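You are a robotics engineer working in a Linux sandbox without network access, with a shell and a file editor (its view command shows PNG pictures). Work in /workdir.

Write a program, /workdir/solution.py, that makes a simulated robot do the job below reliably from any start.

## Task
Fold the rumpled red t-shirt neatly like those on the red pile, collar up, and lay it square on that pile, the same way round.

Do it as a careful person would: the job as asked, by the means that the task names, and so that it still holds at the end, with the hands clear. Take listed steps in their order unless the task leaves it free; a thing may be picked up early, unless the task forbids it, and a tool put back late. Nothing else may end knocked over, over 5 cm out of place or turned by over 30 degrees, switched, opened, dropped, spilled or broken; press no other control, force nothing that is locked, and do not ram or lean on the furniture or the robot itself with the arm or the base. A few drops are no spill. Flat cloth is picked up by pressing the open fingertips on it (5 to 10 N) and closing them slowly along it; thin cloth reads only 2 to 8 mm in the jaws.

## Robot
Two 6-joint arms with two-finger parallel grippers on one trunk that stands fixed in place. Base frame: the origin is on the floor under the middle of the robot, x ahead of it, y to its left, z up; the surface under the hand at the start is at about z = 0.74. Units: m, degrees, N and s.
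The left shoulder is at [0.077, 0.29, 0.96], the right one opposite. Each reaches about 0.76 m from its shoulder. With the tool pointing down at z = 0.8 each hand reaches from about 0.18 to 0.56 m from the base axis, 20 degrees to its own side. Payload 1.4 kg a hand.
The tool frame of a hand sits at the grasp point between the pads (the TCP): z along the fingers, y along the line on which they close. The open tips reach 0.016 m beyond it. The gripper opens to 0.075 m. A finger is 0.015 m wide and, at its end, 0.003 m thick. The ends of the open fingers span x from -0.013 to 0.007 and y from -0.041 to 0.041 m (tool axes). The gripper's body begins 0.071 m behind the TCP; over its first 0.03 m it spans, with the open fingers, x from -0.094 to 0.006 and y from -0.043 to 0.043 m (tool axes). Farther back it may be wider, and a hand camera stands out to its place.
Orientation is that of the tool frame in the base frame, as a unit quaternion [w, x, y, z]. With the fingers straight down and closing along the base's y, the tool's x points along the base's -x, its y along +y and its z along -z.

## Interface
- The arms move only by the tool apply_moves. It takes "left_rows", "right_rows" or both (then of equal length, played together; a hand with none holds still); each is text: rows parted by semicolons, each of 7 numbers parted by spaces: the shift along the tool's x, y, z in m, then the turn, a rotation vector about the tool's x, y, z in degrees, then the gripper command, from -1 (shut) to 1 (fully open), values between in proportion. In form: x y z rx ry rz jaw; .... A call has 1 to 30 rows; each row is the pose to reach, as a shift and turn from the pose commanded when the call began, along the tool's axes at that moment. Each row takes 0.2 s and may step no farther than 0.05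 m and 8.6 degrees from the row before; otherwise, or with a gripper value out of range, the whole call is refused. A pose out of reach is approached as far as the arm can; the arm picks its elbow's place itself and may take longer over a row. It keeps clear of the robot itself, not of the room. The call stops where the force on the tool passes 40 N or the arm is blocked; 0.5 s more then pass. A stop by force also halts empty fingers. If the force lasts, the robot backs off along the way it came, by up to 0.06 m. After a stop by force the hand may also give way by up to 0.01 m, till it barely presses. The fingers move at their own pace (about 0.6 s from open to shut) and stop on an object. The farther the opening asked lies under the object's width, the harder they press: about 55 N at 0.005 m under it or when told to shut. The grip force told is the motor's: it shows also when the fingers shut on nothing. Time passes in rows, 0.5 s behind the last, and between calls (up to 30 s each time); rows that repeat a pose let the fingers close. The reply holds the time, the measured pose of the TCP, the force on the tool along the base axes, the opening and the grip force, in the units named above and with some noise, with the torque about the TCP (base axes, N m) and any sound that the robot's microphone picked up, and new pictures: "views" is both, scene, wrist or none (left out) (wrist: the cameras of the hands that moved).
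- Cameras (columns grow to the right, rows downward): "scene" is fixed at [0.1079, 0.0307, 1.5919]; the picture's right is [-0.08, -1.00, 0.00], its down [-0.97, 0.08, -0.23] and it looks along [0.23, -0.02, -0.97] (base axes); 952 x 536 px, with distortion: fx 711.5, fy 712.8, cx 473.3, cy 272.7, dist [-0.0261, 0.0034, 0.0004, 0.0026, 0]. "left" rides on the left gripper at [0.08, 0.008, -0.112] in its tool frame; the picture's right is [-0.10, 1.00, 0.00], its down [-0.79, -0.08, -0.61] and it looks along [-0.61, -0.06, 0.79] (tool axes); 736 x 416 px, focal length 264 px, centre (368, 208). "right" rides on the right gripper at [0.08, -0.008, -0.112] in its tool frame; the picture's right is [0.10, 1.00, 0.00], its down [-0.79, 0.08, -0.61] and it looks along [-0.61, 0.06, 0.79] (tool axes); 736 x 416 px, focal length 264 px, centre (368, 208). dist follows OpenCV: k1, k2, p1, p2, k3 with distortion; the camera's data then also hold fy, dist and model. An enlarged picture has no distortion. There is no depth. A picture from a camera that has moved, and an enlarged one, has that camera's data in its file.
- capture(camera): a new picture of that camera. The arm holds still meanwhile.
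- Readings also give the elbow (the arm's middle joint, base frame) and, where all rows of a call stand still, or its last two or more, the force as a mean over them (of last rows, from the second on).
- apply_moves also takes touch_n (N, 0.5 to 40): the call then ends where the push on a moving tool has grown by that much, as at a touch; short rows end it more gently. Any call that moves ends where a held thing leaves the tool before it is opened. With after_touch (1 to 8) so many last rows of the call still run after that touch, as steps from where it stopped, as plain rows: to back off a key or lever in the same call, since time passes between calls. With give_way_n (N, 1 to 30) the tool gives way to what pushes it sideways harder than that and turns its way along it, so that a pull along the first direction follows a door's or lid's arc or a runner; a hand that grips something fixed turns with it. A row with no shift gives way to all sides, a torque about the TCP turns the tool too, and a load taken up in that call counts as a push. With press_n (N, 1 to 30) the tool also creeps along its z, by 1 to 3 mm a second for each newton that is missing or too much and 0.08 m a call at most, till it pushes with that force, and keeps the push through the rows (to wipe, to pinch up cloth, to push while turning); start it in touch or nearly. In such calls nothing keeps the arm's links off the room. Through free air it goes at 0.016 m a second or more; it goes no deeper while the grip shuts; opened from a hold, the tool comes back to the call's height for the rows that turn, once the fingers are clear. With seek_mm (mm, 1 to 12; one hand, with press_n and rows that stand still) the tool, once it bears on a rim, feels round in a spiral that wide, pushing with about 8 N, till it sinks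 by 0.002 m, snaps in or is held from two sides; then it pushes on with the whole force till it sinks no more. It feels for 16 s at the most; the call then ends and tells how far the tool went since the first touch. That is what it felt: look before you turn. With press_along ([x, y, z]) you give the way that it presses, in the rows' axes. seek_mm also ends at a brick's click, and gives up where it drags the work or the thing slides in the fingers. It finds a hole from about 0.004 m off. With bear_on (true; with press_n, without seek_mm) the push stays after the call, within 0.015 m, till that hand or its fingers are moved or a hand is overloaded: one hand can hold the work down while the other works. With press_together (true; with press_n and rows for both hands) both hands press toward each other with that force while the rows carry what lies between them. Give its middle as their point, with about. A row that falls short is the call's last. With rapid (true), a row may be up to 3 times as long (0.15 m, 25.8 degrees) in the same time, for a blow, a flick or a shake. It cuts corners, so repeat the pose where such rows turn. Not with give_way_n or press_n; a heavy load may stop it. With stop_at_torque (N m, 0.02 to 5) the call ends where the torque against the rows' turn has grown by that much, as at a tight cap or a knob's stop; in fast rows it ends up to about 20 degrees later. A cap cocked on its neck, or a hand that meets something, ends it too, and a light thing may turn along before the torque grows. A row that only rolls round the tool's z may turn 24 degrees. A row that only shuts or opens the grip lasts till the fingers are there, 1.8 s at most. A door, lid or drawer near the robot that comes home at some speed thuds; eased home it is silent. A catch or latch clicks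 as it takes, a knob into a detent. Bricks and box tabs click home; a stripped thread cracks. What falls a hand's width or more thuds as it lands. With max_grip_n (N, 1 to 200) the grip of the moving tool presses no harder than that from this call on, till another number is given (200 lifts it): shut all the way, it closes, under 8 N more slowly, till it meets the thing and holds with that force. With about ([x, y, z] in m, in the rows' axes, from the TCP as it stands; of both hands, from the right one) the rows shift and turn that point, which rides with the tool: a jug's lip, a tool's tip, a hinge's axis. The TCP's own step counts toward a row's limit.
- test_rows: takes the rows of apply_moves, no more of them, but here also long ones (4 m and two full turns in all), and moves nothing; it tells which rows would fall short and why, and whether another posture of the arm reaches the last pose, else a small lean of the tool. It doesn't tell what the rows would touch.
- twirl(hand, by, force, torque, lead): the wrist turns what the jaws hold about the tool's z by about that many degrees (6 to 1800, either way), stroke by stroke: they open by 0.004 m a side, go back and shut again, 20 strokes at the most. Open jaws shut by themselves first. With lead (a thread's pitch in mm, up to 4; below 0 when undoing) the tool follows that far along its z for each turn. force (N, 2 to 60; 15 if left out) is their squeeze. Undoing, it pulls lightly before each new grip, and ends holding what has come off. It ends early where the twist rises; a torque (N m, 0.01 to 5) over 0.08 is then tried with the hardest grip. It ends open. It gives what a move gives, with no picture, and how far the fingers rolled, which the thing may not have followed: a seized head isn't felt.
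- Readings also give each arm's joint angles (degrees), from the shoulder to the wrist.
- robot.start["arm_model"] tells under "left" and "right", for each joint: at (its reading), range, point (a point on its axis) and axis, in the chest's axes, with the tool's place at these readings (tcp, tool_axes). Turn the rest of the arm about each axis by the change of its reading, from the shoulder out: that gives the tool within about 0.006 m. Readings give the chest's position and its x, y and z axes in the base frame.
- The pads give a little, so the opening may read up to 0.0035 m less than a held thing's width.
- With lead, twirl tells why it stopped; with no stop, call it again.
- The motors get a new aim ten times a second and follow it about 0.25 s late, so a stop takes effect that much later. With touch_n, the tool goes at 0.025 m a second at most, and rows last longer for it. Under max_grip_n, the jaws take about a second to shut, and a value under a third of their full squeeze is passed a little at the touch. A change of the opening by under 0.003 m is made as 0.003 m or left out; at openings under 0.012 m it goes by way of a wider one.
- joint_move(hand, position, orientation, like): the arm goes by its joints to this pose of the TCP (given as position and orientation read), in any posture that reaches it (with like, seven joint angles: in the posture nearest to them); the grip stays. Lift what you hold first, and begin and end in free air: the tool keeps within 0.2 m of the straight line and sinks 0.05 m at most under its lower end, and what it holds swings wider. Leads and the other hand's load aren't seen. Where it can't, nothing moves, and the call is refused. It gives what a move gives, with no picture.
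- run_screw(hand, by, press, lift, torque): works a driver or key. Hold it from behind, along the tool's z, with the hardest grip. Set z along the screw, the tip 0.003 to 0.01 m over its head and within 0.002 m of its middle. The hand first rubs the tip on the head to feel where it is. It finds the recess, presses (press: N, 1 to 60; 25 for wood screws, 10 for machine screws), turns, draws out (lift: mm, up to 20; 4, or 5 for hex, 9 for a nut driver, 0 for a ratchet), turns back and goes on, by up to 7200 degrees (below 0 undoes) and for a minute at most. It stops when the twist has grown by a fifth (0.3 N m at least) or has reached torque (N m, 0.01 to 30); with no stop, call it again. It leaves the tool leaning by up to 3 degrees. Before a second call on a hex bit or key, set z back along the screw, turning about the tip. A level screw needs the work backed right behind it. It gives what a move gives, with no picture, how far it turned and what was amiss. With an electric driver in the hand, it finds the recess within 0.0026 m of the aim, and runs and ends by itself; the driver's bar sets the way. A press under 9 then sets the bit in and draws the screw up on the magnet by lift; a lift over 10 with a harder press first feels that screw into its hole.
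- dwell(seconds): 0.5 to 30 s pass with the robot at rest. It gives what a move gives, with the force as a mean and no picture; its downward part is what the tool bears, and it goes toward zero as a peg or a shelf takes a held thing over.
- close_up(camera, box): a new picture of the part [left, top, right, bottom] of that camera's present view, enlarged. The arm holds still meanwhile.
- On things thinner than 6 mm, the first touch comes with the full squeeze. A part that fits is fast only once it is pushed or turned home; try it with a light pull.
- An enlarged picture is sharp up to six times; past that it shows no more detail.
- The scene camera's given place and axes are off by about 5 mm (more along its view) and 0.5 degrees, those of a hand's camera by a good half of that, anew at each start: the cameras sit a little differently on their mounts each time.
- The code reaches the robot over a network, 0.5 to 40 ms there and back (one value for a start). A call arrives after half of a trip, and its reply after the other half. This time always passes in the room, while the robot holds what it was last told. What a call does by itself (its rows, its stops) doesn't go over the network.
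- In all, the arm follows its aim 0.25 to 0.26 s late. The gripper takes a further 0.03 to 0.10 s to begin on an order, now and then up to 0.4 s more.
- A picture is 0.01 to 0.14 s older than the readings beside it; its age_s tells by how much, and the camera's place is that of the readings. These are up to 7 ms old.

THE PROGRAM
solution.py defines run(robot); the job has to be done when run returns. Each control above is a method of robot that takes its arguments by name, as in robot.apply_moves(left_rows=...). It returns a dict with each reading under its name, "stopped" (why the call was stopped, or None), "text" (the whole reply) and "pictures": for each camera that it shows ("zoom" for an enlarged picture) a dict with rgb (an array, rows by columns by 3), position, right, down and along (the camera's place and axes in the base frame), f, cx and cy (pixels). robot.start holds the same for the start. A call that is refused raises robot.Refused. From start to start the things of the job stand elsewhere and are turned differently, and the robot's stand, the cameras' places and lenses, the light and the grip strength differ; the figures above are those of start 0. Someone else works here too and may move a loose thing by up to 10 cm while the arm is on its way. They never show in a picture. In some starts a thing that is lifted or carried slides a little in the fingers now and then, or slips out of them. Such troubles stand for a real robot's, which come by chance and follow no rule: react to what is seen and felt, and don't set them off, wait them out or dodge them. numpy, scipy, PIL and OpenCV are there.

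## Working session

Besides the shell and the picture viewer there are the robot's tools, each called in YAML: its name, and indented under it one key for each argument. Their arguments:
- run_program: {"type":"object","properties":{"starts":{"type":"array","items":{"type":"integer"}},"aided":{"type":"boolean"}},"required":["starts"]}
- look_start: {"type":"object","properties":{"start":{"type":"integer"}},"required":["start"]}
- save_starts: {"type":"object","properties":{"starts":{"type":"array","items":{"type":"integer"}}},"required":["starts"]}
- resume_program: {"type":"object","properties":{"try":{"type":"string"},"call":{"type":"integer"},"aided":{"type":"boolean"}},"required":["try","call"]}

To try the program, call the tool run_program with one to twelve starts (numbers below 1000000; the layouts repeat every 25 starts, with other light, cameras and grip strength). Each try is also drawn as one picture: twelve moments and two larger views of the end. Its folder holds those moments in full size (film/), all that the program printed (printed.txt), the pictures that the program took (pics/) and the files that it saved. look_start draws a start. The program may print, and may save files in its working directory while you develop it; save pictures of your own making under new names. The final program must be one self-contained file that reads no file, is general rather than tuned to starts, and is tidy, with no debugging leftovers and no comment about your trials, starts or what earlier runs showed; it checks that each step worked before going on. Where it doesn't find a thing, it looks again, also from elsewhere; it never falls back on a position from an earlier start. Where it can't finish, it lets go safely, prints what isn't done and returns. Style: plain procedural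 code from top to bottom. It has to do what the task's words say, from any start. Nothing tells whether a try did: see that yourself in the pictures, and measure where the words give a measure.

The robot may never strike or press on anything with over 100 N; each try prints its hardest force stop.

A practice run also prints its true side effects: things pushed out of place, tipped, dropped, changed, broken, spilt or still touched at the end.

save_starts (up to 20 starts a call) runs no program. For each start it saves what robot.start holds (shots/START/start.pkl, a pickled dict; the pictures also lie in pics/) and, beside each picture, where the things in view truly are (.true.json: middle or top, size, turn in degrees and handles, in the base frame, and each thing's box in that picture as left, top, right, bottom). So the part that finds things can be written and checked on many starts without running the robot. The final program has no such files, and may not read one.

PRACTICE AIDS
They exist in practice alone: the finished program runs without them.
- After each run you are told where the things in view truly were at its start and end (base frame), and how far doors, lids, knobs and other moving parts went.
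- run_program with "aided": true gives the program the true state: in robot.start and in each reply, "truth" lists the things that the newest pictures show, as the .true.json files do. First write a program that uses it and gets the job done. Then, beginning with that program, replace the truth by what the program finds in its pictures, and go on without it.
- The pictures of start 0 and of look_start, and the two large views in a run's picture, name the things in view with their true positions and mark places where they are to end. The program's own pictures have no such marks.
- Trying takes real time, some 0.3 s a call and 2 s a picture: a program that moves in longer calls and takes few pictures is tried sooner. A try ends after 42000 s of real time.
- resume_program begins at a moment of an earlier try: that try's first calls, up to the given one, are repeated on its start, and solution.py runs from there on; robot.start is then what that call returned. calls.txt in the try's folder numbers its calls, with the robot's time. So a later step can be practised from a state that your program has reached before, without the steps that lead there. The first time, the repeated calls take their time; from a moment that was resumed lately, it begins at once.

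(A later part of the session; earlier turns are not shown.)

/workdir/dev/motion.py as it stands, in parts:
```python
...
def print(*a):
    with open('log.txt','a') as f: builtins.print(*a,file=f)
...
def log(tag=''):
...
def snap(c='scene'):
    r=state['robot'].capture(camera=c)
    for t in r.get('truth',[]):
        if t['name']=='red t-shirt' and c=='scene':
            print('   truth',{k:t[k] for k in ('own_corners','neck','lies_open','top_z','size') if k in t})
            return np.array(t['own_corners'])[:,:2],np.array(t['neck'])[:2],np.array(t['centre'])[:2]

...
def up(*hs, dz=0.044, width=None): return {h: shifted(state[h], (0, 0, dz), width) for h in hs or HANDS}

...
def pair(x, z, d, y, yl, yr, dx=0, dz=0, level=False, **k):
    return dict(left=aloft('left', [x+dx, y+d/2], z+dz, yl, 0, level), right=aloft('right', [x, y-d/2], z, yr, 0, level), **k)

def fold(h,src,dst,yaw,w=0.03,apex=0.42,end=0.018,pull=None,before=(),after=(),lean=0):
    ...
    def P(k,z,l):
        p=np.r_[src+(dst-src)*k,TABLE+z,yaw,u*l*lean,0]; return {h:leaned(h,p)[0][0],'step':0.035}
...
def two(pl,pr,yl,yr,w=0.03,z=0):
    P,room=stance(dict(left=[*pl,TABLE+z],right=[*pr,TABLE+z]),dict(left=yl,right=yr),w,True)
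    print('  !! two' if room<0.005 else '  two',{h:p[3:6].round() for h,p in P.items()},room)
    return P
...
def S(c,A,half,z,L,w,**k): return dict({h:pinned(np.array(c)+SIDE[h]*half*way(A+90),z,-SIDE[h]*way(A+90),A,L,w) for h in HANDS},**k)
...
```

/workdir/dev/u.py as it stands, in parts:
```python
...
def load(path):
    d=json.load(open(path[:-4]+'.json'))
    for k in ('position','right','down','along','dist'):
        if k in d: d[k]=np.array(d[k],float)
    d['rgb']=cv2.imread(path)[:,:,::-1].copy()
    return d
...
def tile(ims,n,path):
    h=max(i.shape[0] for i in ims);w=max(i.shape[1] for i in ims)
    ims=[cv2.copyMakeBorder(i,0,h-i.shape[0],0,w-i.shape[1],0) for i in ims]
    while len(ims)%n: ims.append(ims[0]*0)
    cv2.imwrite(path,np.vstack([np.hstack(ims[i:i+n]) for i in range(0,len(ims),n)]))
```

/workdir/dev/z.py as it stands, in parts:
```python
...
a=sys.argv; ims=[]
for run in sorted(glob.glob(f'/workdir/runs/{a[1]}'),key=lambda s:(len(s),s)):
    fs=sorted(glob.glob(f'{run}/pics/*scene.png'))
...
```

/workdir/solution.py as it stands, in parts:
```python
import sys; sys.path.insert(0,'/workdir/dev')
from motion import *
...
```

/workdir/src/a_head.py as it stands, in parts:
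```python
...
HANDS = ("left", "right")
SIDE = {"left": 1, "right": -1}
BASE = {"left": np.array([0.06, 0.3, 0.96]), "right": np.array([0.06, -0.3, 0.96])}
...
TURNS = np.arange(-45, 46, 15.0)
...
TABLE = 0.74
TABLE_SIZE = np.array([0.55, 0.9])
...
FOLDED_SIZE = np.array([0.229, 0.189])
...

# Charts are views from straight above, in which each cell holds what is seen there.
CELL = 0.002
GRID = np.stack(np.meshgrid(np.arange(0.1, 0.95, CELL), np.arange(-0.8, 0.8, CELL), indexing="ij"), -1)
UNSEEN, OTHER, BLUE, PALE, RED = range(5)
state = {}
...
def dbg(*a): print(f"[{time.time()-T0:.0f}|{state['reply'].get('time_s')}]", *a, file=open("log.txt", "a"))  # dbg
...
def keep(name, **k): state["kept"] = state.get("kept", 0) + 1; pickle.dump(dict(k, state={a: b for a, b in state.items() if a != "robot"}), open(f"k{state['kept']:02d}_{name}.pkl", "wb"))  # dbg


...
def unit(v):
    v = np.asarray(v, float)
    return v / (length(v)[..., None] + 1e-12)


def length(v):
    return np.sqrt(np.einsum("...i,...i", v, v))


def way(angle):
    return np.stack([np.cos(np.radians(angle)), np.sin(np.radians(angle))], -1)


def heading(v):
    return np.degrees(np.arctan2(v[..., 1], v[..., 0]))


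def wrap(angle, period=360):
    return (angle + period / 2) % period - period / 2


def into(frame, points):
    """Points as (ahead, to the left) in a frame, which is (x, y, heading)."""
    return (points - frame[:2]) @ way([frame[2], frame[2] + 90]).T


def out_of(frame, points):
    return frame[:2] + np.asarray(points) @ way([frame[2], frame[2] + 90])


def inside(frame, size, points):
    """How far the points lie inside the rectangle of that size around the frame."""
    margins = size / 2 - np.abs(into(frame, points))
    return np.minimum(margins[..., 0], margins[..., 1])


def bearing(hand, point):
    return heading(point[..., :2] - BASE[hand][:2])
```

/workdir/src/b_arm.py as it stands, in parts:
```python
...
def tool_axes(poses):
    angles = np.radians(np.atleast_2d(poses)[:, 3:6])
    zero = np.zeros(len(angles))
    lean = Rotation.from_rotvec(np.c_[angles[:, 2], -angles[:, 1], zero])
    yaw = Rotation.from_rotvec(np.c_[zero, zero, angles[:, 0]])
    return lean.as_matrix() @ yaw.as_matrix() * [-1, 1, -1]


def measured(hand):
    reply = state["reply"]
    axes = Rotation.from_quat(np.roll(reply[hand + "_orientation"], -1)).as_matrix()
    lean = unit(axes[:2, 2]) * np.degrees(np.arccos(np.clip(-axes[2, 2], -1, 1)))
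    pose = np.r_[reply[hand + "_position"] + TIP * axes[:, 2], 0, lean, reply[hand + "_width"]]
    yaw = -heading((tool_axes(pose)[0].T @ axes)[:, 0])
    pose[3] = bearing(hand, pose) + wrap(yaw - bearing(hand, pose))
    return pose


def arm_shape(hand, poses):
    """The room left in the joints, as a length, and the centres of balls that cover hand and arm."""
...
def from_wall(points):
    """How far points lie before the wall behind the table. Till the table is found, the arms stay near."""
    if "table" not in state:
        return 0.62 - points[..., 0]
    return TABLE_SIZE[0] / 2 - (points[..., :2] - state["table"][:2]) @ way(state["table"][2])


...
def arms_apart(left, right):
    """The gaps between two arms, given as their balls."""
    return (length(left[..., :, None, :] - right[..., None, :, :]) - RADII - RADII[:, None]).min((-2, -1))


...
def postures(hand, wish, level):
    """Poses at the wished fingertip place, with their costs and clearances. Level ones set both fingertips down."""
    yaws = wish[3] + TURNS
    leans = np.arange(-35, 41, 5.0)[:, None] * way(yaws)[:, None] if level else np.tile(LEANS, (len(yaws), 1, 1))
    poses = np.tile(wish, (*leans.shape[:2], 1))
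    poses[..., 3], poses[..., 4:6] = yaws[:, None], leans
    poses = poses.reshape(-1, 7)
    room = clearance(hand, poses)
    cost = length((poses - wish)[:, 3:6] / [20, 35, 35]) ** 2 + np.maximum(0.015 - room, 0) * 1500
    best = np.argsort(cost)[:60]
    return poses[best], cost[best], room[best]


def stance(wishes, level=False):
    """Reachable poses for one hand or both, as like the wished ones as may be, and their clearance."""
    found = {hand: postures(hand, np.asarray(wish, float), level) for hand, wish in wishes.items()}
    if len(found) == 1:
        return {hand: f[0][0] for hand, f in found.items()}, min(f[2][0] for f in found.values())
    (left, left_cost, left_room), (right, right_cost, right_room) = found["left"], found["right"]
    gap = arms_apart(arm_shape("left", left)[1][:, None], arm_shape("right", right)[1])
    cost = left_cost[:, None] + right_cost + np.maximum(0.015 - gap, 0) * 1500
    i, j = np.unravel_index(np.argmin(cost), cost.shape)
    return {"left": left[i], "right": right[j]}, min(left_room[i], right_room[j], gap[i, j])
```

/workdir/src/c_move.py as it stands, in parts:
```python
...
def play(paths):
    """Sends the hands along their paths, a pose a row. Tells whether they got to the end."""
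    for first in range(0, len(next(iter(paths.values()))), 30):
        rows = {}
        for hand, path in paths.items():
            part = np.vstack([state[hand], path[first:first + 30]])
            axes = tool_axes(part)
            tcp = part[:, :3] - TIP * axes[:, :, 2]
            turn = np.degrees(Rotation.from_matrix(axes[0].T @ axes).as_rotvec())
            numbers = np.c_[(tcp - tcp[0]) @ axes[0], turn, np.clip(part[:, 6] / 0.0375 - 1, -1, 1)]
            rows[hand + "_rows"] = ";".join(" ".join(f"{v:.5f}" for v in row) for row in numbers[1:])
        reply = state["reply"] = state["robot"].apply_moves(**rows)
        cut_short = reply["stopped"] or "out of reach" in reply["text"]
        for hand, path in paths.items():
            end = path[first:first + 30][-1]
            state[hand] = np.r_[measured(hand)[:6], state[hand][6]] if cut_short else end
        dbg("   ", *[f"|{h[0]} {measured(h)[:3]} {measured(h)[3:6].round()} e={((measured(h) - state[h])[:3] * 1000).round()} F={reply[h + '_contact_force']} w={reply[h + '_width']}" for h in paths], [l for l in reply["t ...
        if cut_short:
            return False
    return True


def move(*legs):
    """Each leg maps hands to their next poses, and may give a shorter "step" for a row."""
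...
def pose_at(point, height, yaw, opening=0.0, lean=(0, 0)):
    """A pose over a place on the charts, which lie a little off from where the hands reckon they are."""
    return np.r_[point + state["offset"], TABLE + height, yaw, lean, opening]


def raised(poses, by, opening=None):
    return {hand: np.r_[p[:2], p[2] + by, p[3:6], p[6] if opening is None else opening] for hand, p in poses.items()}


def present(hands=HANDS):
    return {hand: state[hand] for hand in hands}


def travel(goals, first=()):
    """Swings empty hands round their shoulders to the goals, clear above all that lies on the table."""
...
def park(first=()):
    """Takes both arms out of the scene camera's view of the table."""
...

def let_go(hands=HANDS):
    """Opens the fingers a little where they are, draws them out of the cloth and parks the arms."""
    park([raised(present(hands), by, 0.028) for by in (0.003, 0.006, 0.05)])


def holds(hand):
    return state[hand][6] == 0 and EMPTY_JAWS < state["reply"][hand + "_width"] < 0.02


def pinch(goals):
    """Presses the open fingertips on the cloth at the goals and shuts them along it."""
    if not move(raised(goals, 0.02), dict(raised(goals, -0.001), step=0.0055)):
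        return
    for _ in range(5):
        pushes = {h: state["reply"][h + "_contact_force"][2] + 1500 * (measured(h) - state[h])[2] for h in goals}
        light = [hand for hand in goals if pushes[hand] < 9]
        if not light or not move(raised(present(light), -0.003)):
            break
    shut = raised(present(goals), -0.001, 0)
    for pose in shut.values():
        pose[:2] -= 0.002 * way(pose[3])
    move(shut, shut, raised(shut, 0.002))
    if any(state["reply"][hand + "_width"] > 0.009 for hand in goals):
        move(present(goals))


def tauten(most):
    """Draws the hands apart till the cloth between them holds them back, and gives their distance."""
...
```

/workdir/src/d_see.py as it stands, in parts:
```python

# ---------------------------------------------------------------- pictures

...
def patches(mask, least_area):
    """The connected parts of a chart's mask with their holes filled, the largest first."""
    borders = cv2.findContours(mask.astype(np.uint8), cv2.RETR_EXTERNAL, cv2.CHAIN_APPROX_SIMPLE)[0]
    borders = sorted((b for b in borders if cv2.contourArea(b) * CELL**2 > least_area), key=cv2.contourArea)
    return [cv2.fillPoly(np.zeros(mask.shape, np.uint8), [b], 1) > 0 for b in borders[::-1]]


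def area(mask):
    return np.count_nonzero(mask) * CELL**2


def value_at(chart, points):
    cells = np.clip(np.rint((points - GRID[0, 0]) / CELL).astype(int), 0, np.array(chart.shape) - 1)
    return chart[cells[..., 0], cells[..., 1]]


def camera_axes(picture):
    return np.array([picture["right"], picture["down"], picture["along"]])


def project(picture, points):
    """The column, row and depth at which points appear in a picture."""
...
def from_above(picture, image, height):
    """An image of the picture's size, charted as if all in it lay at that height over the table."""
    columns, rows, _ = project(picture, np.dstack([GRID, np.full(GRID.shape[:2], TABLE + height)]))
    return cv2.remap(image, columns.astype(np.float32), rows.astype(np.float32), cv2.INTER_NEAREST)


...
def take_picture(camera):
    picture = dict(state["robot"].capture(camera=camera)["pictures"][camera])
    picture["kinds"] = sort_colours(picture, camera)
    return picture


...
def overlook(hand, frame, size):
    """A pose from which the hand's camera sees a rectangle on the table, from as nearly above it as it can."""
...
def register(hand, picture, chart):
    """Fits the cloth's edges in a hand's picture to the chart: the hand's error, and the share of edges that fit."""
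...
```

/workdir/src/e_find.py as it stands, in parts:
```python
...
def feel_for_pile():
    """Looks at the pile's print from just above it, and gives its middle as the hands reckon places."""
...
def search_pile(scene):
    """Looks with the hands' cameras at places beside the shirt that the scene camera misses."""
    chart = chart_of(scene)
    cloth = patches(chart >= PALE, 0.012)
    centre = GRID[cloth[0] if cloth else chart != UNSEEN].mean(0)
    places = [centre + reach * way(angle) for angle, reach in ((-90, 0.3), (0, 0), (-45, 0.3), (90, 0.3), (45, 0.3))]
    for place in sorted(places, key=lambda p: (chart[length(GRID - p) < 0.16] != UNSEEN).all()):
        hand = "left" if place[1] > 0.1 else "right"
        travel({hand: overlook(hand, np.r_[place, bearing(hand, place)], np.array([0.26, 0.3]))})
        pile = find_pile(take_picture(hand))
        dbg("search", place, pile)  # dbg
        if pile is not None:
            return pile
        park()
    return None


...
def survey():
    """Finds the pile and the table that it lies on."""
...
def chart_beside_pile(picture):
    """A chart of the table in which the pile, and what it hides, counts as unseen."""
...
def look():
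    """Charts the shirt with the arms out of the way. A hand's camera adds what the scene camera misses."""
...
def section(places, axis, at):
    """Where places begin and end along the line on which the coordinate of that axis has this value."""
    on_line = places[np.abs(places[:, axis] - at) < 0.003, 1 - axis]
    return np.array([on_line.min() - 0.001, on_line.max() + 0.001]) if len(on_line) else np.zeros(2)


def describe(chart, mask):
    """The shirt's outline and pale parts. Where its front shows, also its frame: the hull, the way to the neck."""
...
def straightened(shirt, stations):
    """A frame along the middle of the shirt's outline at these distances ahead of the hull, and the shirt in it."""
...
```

View /workdir/pics/a.png

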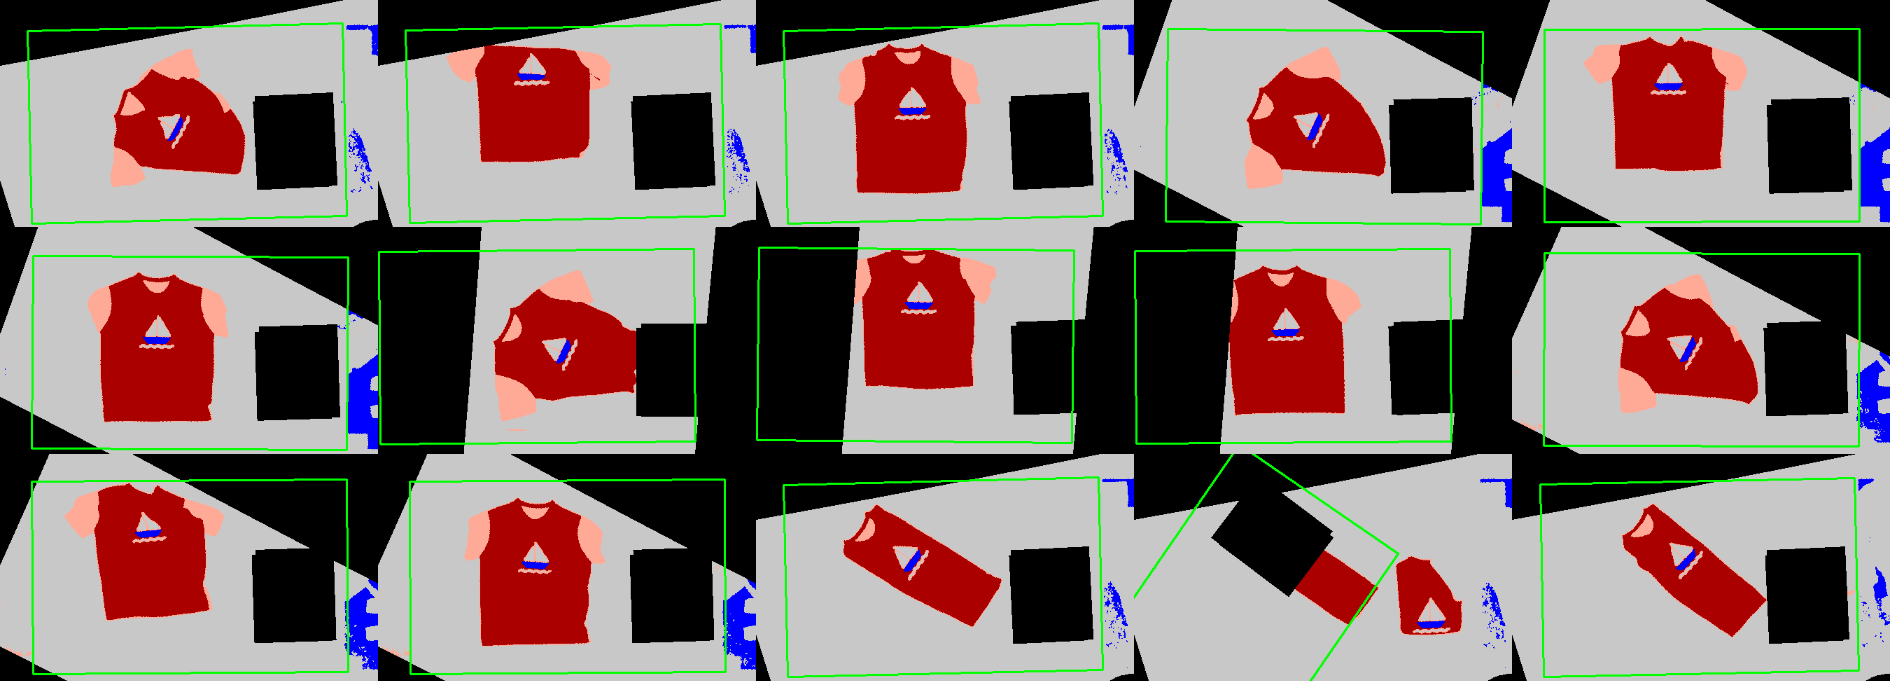

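```bash
cd /workdir; python3 - <<'E'
s=open('src/e_find.py').read()
s=s.replace('''    if pile is not None:
        state["pile"] = pile
    chart = chart_beside_pile(scene)''','''    if pile is not None and length((pile - state["pile"]) / [1, 1, 200]) < 0.14:
        state["pile"] = pile
    chart = chart_beside_pile(scene)''')
open('src/e_find.py','w').write(s)
s=open('src/b_arm.py').read()
s=s.replace('''    return poses[best], cost[best], room[best]
''','''    return poses[best], cost[best]
''').replace("with their costs and clearances.","with their costs.").replace("    yaws = wish[3] + TURNS\n","    wish = np.r_[wish[:3], bearing(hand, wish) + wrap(wish[3] - bearing(hand, wish)), wish[4:]]\n    yaws = wish[3] + TURNS\n")
s=s[:s.index("def stance")]+'''def stance(wishes, level=False):
    """Reachable poses for one hand or both, as like the wished ones as may be, and how awkward they are."""
    found = {hand: postures(hand, wish, level) for hand, wish in wishes.items()}
    if len(found) == 1:
        return {hand: poses[0] for hand, (poses, _) in found.items()}, min(cost[0] for _, cost in found.values())
    (left, left_cost), (right, right_cost) = found["left"], found["right"]
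    gap = arms_apart(arm_shape("left", left)[1][:, None], arm_shape("right", right)[1])
    cost = left_cost[:, None] + right_cost + np.maximum(0.015 - gap, 0) * 1500
    i, j = np.unravel_index(np.argmin(cost), cost.shape)
    return {"left": left[i], "right": right[j]}, cost[i, j]

'''
open('src/b_arm.py','w').write(s)
s=open('src/a_head.py').read()
s=s.replace('''# Charts are views''','''# Ways to lay down cloth that hangs from both hands, reckoned from where the hands end: (toward the
# cloth, to the left). A path's places are: toward the cloth, height, and how much higher one hand is.
BY_CORNERS = {"span": 0.37, "path": [(0.325, 0.4, 0.04), (0.28, 0.32, 0.04), (0.1, 0.125, 0.02), (0, 0.03, -0.02)],
              "covers": [(-0.03, 0.2), (-0.01, -0.18), (0.1, -0.18), (0.22, 0.19), (0.22, -0.1), (0.35, 0)]}
BY_CUFFS = {"span": 0.42, "path": [(0.33, 0.36, 0), (0.31, 0.29, 0), (0.08, 0.09, 0), (0, 0.02, 0)],
            "covers": [(q, k * t) for q, t in ((-0.06, 0.05), (-0.04, 0.21), (0.05, 0.22), (0.17, 0.16), (0.3, 0.15)) for k in (1, -1)]}
BY_HEM = {"span": 0.29, "path": [(0.405, 0.44, 0), (0.385, 0.395, 0), (0.19, 0.21, 0), (0.05, 0.06, 0), (0, 0.012, 0)],
          "covers": [(q, k * t) for q, t in ((0, 0.14), (0.12, 0.16), (0.25, 0.2), (0.35, 0.18), (0.4, 0.06)) for k in (1, -1)]}
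TO_AND_FRO = {"span": 0.38, "path": [(-0.005, 0.345, 0), (0.18, 0.167, 0.03), (0.16, 0.155, 0.03), (0.035, 0.045, 0), (0, 0.018, 0)],
              "covers": [(q, t) for q in (-0.02, 0.18) for t in (-0.22, -0.1, 0, 0.1, 0.22)]}
ONTO_PILE = [(0.115, 0.275), (0.11, 0.24), (0.027, 0.18), (-0.058, 0.095), (-0.093, 0.06)]

# Charts are views''')
open('src/a_head.py','w').write(s)
E
cat > src/f_plan.py <<'E'

# ---------------------------------------------------------------- where to lay the shirt

def lack(room, scale=0.012):
    """A cost that is small where there is room to spare and grows fast where it is lacking."""
    return (1.5 * np.logaddexp(0, -room / scale)) ** 2


def reach_cost(hand, points, height=0.0, yaw=None):
    """How hard it is to get the fingertips to places. With a yaw, they are to pinch there."""
    radius, wall = length(points - BASE[hand][:2]), 0.04
    reach = np.sqrt(0.745**2 - (TABLE + height - BASE[hand][2]) ** 2)
    if yaw is not None:
        reach = 0.53 + 0.125 * np.cos(np.radians(np.maximum(np.abs(wrap(yaw - bearing(hand, points), 180)) - 12, 0)))
        wall = 0.07 + 0.05 * np.abs(np.sin(np.radians(yaw - state["table"][2])))
    return lack(reach - radius) + lack(radius - 0.2) + lack(points[..., 0] - 0.22) + lack(from_wall(points) - wall)


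def pair_cost(left, right, height=0.0, yaw=None):
    """The same for both hands, each of which has to stay on its own side of the other's arm."""
    cost = 0
    for hand, own, other in (("left", left, right), ("right", right, left)):
        along, between = unit(own - BASE[hand][:2]), other - own
        aside = SIDE[hand] * (along[..., 1] * between[..., 0] - along[..., 0] * between[..., 1])
        gap = np.where((along * between).sum(-1) > 0, np.where(aside > -0.12, 0.3, aside), aside)
        cost = cost + reach_cost(hand, own, height, yaw) + lack(gap - np.minimum(0.15, 0.6 * length(between)))
    return cost + 100 * (length(left - BASE["left"][:2]) + length(right - BASE["right"][:2])
                         > length(left - BASE["right"][:2]) + length(right - BASE["left"][:2]) + 0.1)


def frame_between(points):
    """The frame midway between the hands' places that has the left one to its left."""
    return np.r_[(points["left"][:2] + points["right"][:2]) / 2, wrap(heading(points["left"] - points["right"]) - 90)]


def plan(start, lay, side, next_grips):
    """The frame in which to end a lay, so that the shirt lies free, in view and in reach for one of the next grips."""
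    frames = np.mgrid[0.21:0.74:0.015, -0.36:0.5:0.02, -97.5:98:7.5].reshape(3, -1).T
    frames = frames[inside(state["table"], TABLE_SIZE, frames[:, :2]) > 0]
    ahead, aside = side * way(frames[:, 2]), way(frames[:, 2] + 90)
    turn = np.abs(wrap(frames[:, 2] - start[2]))
    cost = (turn / 90) ** 2 + lack(100 - turn, 8)
    for toward, height, _ in lay["path"][:2] + lay["path"][-1:]:
        middle = frames[:, :2] + toward * ahead
        cost += pair_cost(middle + lay["span"] / 2 * aside, middle - lay["span"] / 2 * aside, height)
    frames, ahead, aside, cost = (values[cost < cost.min() + 25] for values in (frames, ahead, aside, cost))
    for toward, left in lay["covers"]:
        place = frames[:, :2] + toward * ahead + left * aside
        cost += lack(-inside(state["pile"], FOLDED_SIZE, place) - 0.015) + lack(from_wall(place) - 0.01)
        cost += 0.3 * lack(inside(state["table"], TABLE_SIZE, place)) + 0.03 * lack(value_at(state["in view"], place), 0.03)
    choices = []
    for grips in next_grips:
        left, right = (frames[:, :2] + toward * ahead + left * aside for toward, left in grips[:2])
        on_table = sum(lack(inside(state["table"], TABLE_SIZE, place) - 0.02) for place in (left, right))
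        choices.append(1.5 * pair_cost(left, right, 0, frames[:, 2] + side * grips[2]) + on_table)
    cost += np.min(choices, 0) if choices else 0
    dbg("plan", start, "->", frames[cost.argmin()], "side", side, "cost", cost.min().round(1))  # dbg
    return frames[cost.argmin()]


def assign(pairs, yaw=None):
    """Of pairs of places, the easiest to pinch, shared out among the hands, and its cost."""
    choices = [dict(zip(HANDS, pair[::order])) for pair in pairs for order in (1, -1)]
    costs = [pair_cost(c["left"], c["right"], 0, frame_between(c)[2] if yaw is None else yaw) for c in choices]
    return choices[int(np.argmin(costs))], min(costs)


# ---------------------------------------------------------------- taking the shirt up and laying it down

def grip_stance(points, yaw, opening, later):
    """Pinching poses at the places, each hand that way round which also suits the later (frame, height, span)s."""
    start = frame_between(points) if len(points) == 2 else None
    found = []
    for flips in np.ndindex(*[2] * len(points)):
        yaws = {hand: yaw + 180 * flip for hand, flip in zip(points, flips)}
        goals, strain = stance({hand: pose_at(points[hand], 0, yaws[hand], opening) for hand in points}, level=True)
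        cost = strain
        for frame, height, span in later if strain < 80 else ():
            cost += 0.5 * min(stance(side_by_side(frame, height, span, {h: yaws[h] - start[2] for h in HANDS}))[1], 60)
        found.append((cost + 100 * (strain >= 80), strain, goals))
    _, strain, goals = min(found, key=lambda f: f[0])
    dbg("stance", {h: g[3:6].round() for h, g in goals.items()}, [(round(float(f[0])), round(float(f[1]))) for f in found])  # dbg
    return goals if strain < 50 else None


def aim(chart, points, goals):
    """Hovers over the goals and corrects them by the hands' own pictures. Fails if the shirt has been moved."""
    hovers = {hand: pose_at(points[hand], 0.06, goal[3], goal[6]) for hand, goal in goals.items()}
    if len(hovers) == 2:
        across = points["left"] - points["right"]
        for hand in HANDS:
            hovers[hand][:2] += SIDE[hand] * max(0.11 - length(across) / 2, 0) * unit(across)
    if not travel(stance(hovers)[0]):
        return False
    offsets = {}
    for hand in goals:
        picture = take_picture(hand)
        error, fit = register(hand, picture, chart)
        keep("aim", hand=hand, picture=picture, chart=chart, point=points[hand])  # dbg
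        dbg("register", hand, "offset", -error[:3], np.degrees(error[3:]).round(1), "fit", round(fit, 2))  # dbg
        if fit > 0.55 and length(error[:2] + state["offset"]) < 0.05:
            offsets[hand] = -error[:2]
    state["misfits"] = 0 if offsets else state["misfits"] + 1
    if offsets:
        state["offset"] = state["offset"] + np.clip(np.mean(list(offsets.values()), 0) - state["offset"], -state["doubt"], state["doubt"])
        state["doubt"] = max(0.7 * state["doubt"], 0.006)
    for hand, goal in goals.items():
        goal[:2] = points[hand] + offsets.get(hand, state["offset"]) - 0.00015 * goal[4:6]
    return state["misfits"] != 1


def grasp(shirt, points, yaw, opening, later=()):
    """Pinches the shirt at the places, and tries a little farther in where the fingers come up empty."""
    goals = grip_stance(points, yaw, opening, later)
    if goals is None or not (aim(shirt["chart"], points, goals) or any(map(holds, HANDS))):
        return False
    for _ in range(3):
        pinch(goals)
        goals = {hand: goal for hand, goal in goals.items() if not holds(hand)}
        if not goals:
            return True
        for hand, goal in goals.items():
            goal[:2] += 0.007 * unit(shirt["points"].mean(0) - points[hand])
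    return False


def side_by_side(frame, height, span, twists, rise=0.0):
    """Wished poses for hands that hold cloth on either side of a frame, the left one higher by the rise."""
    return {hand: pose_at(out_of(frame, [0, SIDE[hand] * span / 2]), height + SIDE[hand] * rise / 2, frame[2] + twists[hand])
            for hand in HANDS}


def ahead_of(frame, by):
    return np.r_[out_of(frame, [by, 0]), frame[2]]


def hold():
    """The frame between the hands, their distance and their yaws in that frame."""
    frame = frame_between(present()) - np.r_[state["offset"], 0]
    return frame, length((state["left"] - state["right"])[:2]), {hand: state[hand][3] - frame[2] for hand in HANDS}


def hang_and_lay(lay, end, side, upper="left"):
    """Lifts the shirt till it hangs taut between the hands, and draws it onto the table along the lay's path."""
    start, span, twists = hold()
    path = [(ahead_of(end, side * toward), height, SIDE[upper] * rise) for toward, height, rise in lay["path"]]
    top, height, rise = path[0]
    span = max(span, 0.3) if lay is BY_CORNERS else span + 0.01 * (lay is TO_AND_FRO)
    halfway = start + np.r_[(top - start)[:2], wrap(top[2] - start[2])] / 2
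    lifted = move(raised(present(), 0.044), stance(side_by_side(halfway, 0.58 * height, span, twists))[0],
                  stance(side_by_side(top, height, span, twists, rise))[0])
    if lifted and all(map(holds, HANDS)):
        span = tauten(lay["span"] + 0.01 * (lay is not BY_CORNERS))
    legs = [dict(stance(side_by_side(frame, height, span, twists, rise))[0], step=0.04) for frame, height, rise in path]
    if state["left"][2] < TABLE + 0.1:
        move(raised(present(), TABLE + 0.015 - state["left"][2]))
    elif any(map(holds, HANDS)) and not move(*legs) and any(map(holds, HANDS)) and state["left"][2] > TABLE + 0.1:
        move(*legs)


def relay(shirt, points, yaw, opening, lay, side, next_grips, upper="left"):
    end = plan(frame_between(points), lay, side, next_grips)
    later = [(ahead_of(end, side * toward), height, lay["span"]) for toward, height, _ in (lay["path"][0], lay["path"][-1])]
    if grasp(shirt, points, yaw, opening, later):
        hang_and_lay(lay, end, side, upper)
    let_go()


def trailing_side(points, shirt):
    """On which side of the line between the hands most of the shirt lies: 1 beyond it, -1 before it."""
    return 1 if into(frame_between(points), shirt["points"].mean(0))[0] > 0 else -1

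E
cat > src/g_steps.py <<'E'

# ---------------------------------------------------------------- opening the shirt

def cuff_of(shirt, sleeve):
    """Where to pinch a sleeve: a little within its outermost corner."""
    corner = sleeve[np.argmax(length(sleeve - shirt["points"].mean(0)))]
    return corner + 0.033 * unit(unit(sleeve.mean(0) - corner) + unit(shirt["points"].mean(0) - corner))


def rim_of(shirt, angle):
    """Where to pinch the shirt's outermost part in a direction."""
    corner = shirt["points"][np.argmax(shirt["points"] @ way(angle))]
    return corner + 0.021 * unit(shirt["points"][length(shirt["points"] - corner) < 0.05].mean(0) - corner)


def open_heap(shirt):
    """Draws aside the cloth that covers a peeping cuff, takes that cuff as well, and spreads the shirt by the two."""
    if area(shirt["mask"]) > 0.05 or not shirt["pale"] or len(shirt["pale"][0]) > 900:
        return False
    peeping = shirt["pale"][0].mean(0)
    outward = heading(peeping - shirt["points"].mean(0))
    cover = rim_of(shirt, outward + 42)
    dbg("OPEN HEAP", outward, cover)  # dbg
    if grasp(shirt, {"right": cover}, outward + 67, 0.03):
        angles = outward + np.arange(100, 161, 10)
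        ends = cover + 0.19 * way(angles)
        end = ends[np.argmin(reach_cost("right", ends, 0.1) + lack(ends[:, 0] - 0.25) + np.arange(len(ends)) * 0.15)]
        yaw = state["right"][3]
        move(raised(present(["right"]), 0.088), stance({"right": pose_at(end, 0.103, yaw - 40)})[0])
        chart = chart_beside_pile(take_picture("scene"))
        found = patches((chart >= PALE) & (length(GRID - peeping) < 0.25), 0.008)
        shirt = describe(chart, found[0]) if found else None
        keep("look", chart=chart, mask=found[0] if found else None)  # dbg
        if holds("right") and shirt and shirt["pale"]:
            cuff = cuff_of(shirt, shirt["pale"][0])
            if grasp(shirt, {"left": cuff}, outward + 12, 0.03):
                hang_and_lay(BY_CORNERS, plan(hold()[0], BY_CORNERS, 1, [((0, 0.18), (0.3, -0.01), 55)]), 1)
    let_go()
    return True


def spread_by_cuffs(shirt):
    """Hangs the shirt by both cuffs and lays it down with its front up."""
    if shirt["frame"] is None:
        return False
    sleeves = [[part for part in shirt["pale"] if 400 < len(part) < 4000
                and length(into(shirt["frame"], part.mean(0)) - [0.07, 0.17 * side]) < 0.1] for side in (1, -1)]
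    if not all(sleeves):
        return False
    cuffs = [cuff_of(shirt, parts[0]) for parts in sleeves]
    points, cost = assign([cuffs])
    dbg("CUFFS", points, cost)  # dbg
    if cost > 30:
        return False
    side = -1 if points["left"] is cuffs[0] else 1
    yaw = frame_between(points)[2]
    relay(shirt, points, yaw - 0.4 * np.clip(yaw, -60, 60), 0.035, BY_CUFFS, side, [((0.27, 0.14), (0.27, -0.14), 0)])
    return True


def smooth_by_hem(shirt):
    """Hangs the shirt by the corners of its hem, which lays it down flat."""
    if shirt["frame"] is None:
        return False
    frame, places = straightened(shirt, np.arange(-0.17, -0.02, 0.02))
    if not all(0.26 < np.ptp(section(places, 0, at)) < 0.35 for at in (-0.18, -0.12, -0.06)):
        return False
    corners = []
    for side in (1, -1):
        at = section(places, 1, side * 0.12)[0] + 0.021
        corners.append(out_of(frame, [at, side * (max(side * section(places, 0, at)) - 0.014)]))
    points, cost = assign([corners])
    dbg("HEM", points, cost)  # dbg
    if cost > 30 or length(corners[0] - corners[1]) < 0.21:
        return False
    lines = [((0.37, side * 0.08), (0, side * 0.085))[::order] + (0,) for side in (1, -1) for order in (1, -1)]
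    relay(shirt, points, frame[2], 0.045, BY_HEM, trailing_side(points, shirt), lines)
    return True


def shake_out(shirt):
    """Hangs a shirt of no known shape by two far-apart places of its rim, and turns it over if its back is up."""
    rim = [rim_of(shirt, angle + 7 * state["round"]) for angle in range(0, 360, 20)]
    pairs = [(a, b) for i, a in enumerate(rim) for b in rim[:i]]
    points = min((assign([pair]) for pair in pairs), key=lambda c: c[1] - 60 * min(length(c[0]["left"] - c[0]["right"]), 0.4))[0]
    back_up = sum(map(len, shirt["pale"])) > 0.55 * len(shirt["points"])
    dbg("SHAKE", points, back_up)  # dbg
    relay(shirt, points, frame_between(points)[2], 0.03, BY_CUFFS, trailing_side(points, shirt) * (-1 if back_up else 1), [])
    return True


# ---------------------------------------------------------------- folding it

def fold_sides(shirt):
    """Hangs a flat shirt from one fold line and lays it to and fro, which turns both sides under."""
    if shirt["neck"] is None:
        return False
    frame, places = straightened(shirt, np.arange(-0.19, -0.02, 0.02))
    neck = into(frame, shirt["neck"])
    widths = np.array([np.ptp(section(places, 0, at)) for at in (-0.2, -0.14, -0.08, -0.03)])
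    lengths = np.array([np.ptp(section(places, 1, at)) for at in (-0.085, 0.085)])
    bare = all(abs(into(frame, part.mean(0))[1]) > 0.125 for part in shirt["pale"])
    dbg("flat?", neck, widths, lengths, bare)  # dbg
    if not (bare and neck[0] > 0.142 and abs(neck[1]) < 0.025 and lengths.min() > 0.378 and np.abs(widths - 0.314).max() < 0.032):
        return False
    lines = []
    for side in (1, -1):
        shoulder, hem = neck[1] + side * 0.083, side * 0.088
        lines.append([out_of(frame, [section(places, 1, shoulder)[1] - 0.017, shoulder]),
                      out_of(frame, [section(places, 1, hem)[0] + 0.017, hem])])
    points, cost = assign(lines, frame[2])
    dbg("SIDES", frame, points, cost)  # dbg
    if cost > 30:
        return False
    upper = max(HANDS, key=lambda hand: into(frame, points[hand])[0])
    side = trailing_side(points, shirt)
    relay(shirt, points, frame[2], 0.03, TO_AND_FRO, side, [((0.018, 0), (0.155, 0))[::side * SIDE[upper]] + (0,)], upper)
    return True


def as_strip(shirt):
    """The frame in the middle of the last fold, and the width there, if the shirt lies as a neat strip."""
    if shirt["frame"] is None:
        return None
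    frame, places = straightened(shirt, np.arange(-0.2, 0.13, 0.02))
    widths = np.array([np.ptp(section(places, 0, at)) for at in np.arange(-0.2, 0.15, 0.03)])
    ends = section(places, 1, 0)
    dbg("strip?", frame, shirt["frame"], "widths", widths, "ends", ends, "neck", None if shirt["neck"] is None else into(frame, shirt["neck"]), [len(p) for p in shirt["pale"]])  # dbg
    if widths.max() > 0.235 or widths.min() < 0.12 or np.ptp(ends) < 0.38:
        return None
    at = ends[1] - 0.228
    return np.r_[out_of(frame, [at, section(places, 0, at).mean()]), frame[2]], np.ptp(section(places, 0, at))


def within_reach(frame, height, span):
    """The frame shifted, rather sideways than back, till both hands reach, and how far to the left it went."""
    shifts = np.mgrid[-0.08:0.001:0.004, -0.12:0.121:0.004].reshape(2, -1).T
    cost = length(shifts / [0.01, 0.04]) ** 2
    for hand in HANDS:
        radius = length(out_of(frame, shifts + [0, SIDE[hand] * span / 2]) + state["offset"] - BASE[hand][:2])
        cost += 1e5 * np.maximum(np.hypot(radius, TABLE + height - BASE[hand][2]) - 0.768, 0)
    shift = shifts[cost.argmin()]
    return np.r_[out_of(frame, shift), frame[2]], shift[1]


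def lay_on_pile(shirt, fold, width, pile):
    """Lifts the strip across its middle, so that it hangs doubled, and lays it on the pile, collar first."""
    points = {hand: out_of(fold, [0, SIDE[hand] * (width / 2 - 0.018)]) for hand in HANDS}
    span = width - 0.036
    path = [(*within_reach(ahead_of(pile, ahead), height, span), height) for ahead, height in ONTO_PILE]
    dbg("ONTO PILE", fold, width, pile, [round(p[1], 3) for p in path], [into(pile, p[0][:2])[0].round(3) for p in path])  # dbg
    if not grasp(shirt, points, fold[2] + 90, 0.05, [(frame, height, span) for frame, _, height in (path[0], path[-1])]):
        return False
    start, _, twists = hold()
    leans = {hand: into(np.r_[0, 0, start[2]], state[hand][4:6]) - [0, SIDE[hand] * 12] for hand in HANDS}
    legs = [raised(present(), 0.044)]
    for frame, aside, height in [(start, 0, 0.26), ((start + path[0][0]) / 2, 0, 0.29)] + path:
        tilt = np.arcsin(np.clip(aside / 0.21, -0.5, 0.5)) * (height > 0.15)
        wishes = side_by_side(frame, height, span * np.cos(tilt), twists, -span * np.sin(tilt))
        for hand in HANDS:
            wishes[hand][4:6] = out_of(np.r_[0, 0, frame[2]], leans[hand] - [0, np.degrees(tilt)])
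        legs.append(dict(stance(wishes)[0], step=0.04))
        dbg("   leg", legs[-1], stance(wishes)[1].round(1))  # dbg
    return move(*legs[:4]) and all(map(holds, HANDS)) and move(*legs[3:])


def run(robot):
    state.update(robot=robot, reply=robot.start, offset=np.zeros(2), doubt=0.015, misfits=0, mounts={})
    for hand in HANDS:
        state[hand] = measured(hand)
        picture, axes = robot.start["pictures"][hand], tool_axes(state[hand])[0]
        state["mounts"][hand] = (picture["position"] - state[hand][:3]) @ axes, camera_axes(picture) @ axes, picture["f"]
    if not survey():
        print("Not done: the pile of folded shirts was not found.")
        return
    for state["round"] in range(7):
        shirt = look()
        if shirt is None:
            print("Not done: the shirt was not found.")
            return
        strip = as_strip(shirt)
        if strip:
            zoom(shirt["points"])  # dbg
            above = overlook("right", state["pile"], FOLDED_SIZE + 0.06)
            travel({"right": above})
            before = take_picture("right")
            pile = np.r_[feel_for_pile() - state["offset"], state["pile"][2]]
            laid = lay_on_pile(shirt, *strip, pile)
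            let_go()
            if laid:
                take_picture("scene")  # dbg
                zoom(out_of(state["pile"], [(a, b) for a in (-0.14, 0.14) for b in (-0.13, 0.13)]))  # dbg
                travel({"right": above})
                keep("final", before=before, after=take_picture("right"))  # dbg
                return
        else:
            fold_sides(shirt) or smooth_by_hem(shirt) or spread_by_cuffs(shirt) or open_heap(shirt) or shake_out(shirt)
    take_picture("scene")  # dbg
def zoom(points):  # dbg
    c, r, _ = project(state["robot"].start["pictures"]["scene"], np.c_[points, np.full(len(points), 0.77)])  # dbg
    box = [int(max(c.min() - 10, 0)), int(max(r.min() - 10, 0)), int(min(c.max() + 10, 951)), int(min(r.max() + 10, 535))]  # dbg
    if box[2] - box[0] > 60 and box[3] - box[1] > 60: state["robot"].close_up(camera="scene", box=box)  # dbg
E
python3 - <<'E'
s=open('/workdir/src/c_move.py').read()
s=s.replace('''    if not move(raised(goals, 0.02), dict(''','''    if not move(raised(goals, 0.05), raised(goals, 0.02), dict(''')
s=s.replace('''def let_go(hands=HANDS):
    """Opens the fingers a little where they are, draws them out of the cloth and parks the arms."""
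    park([raised(present(hands), by, 0.028) for by in (0.003, 0.006, 0.05)])
''','''def let_go():
    """Opens the fingers a little where they are, draws them out of the cloth and parks the arms."""
    shut = present([hand for hand in HANDS if state[hand][6] == 0])
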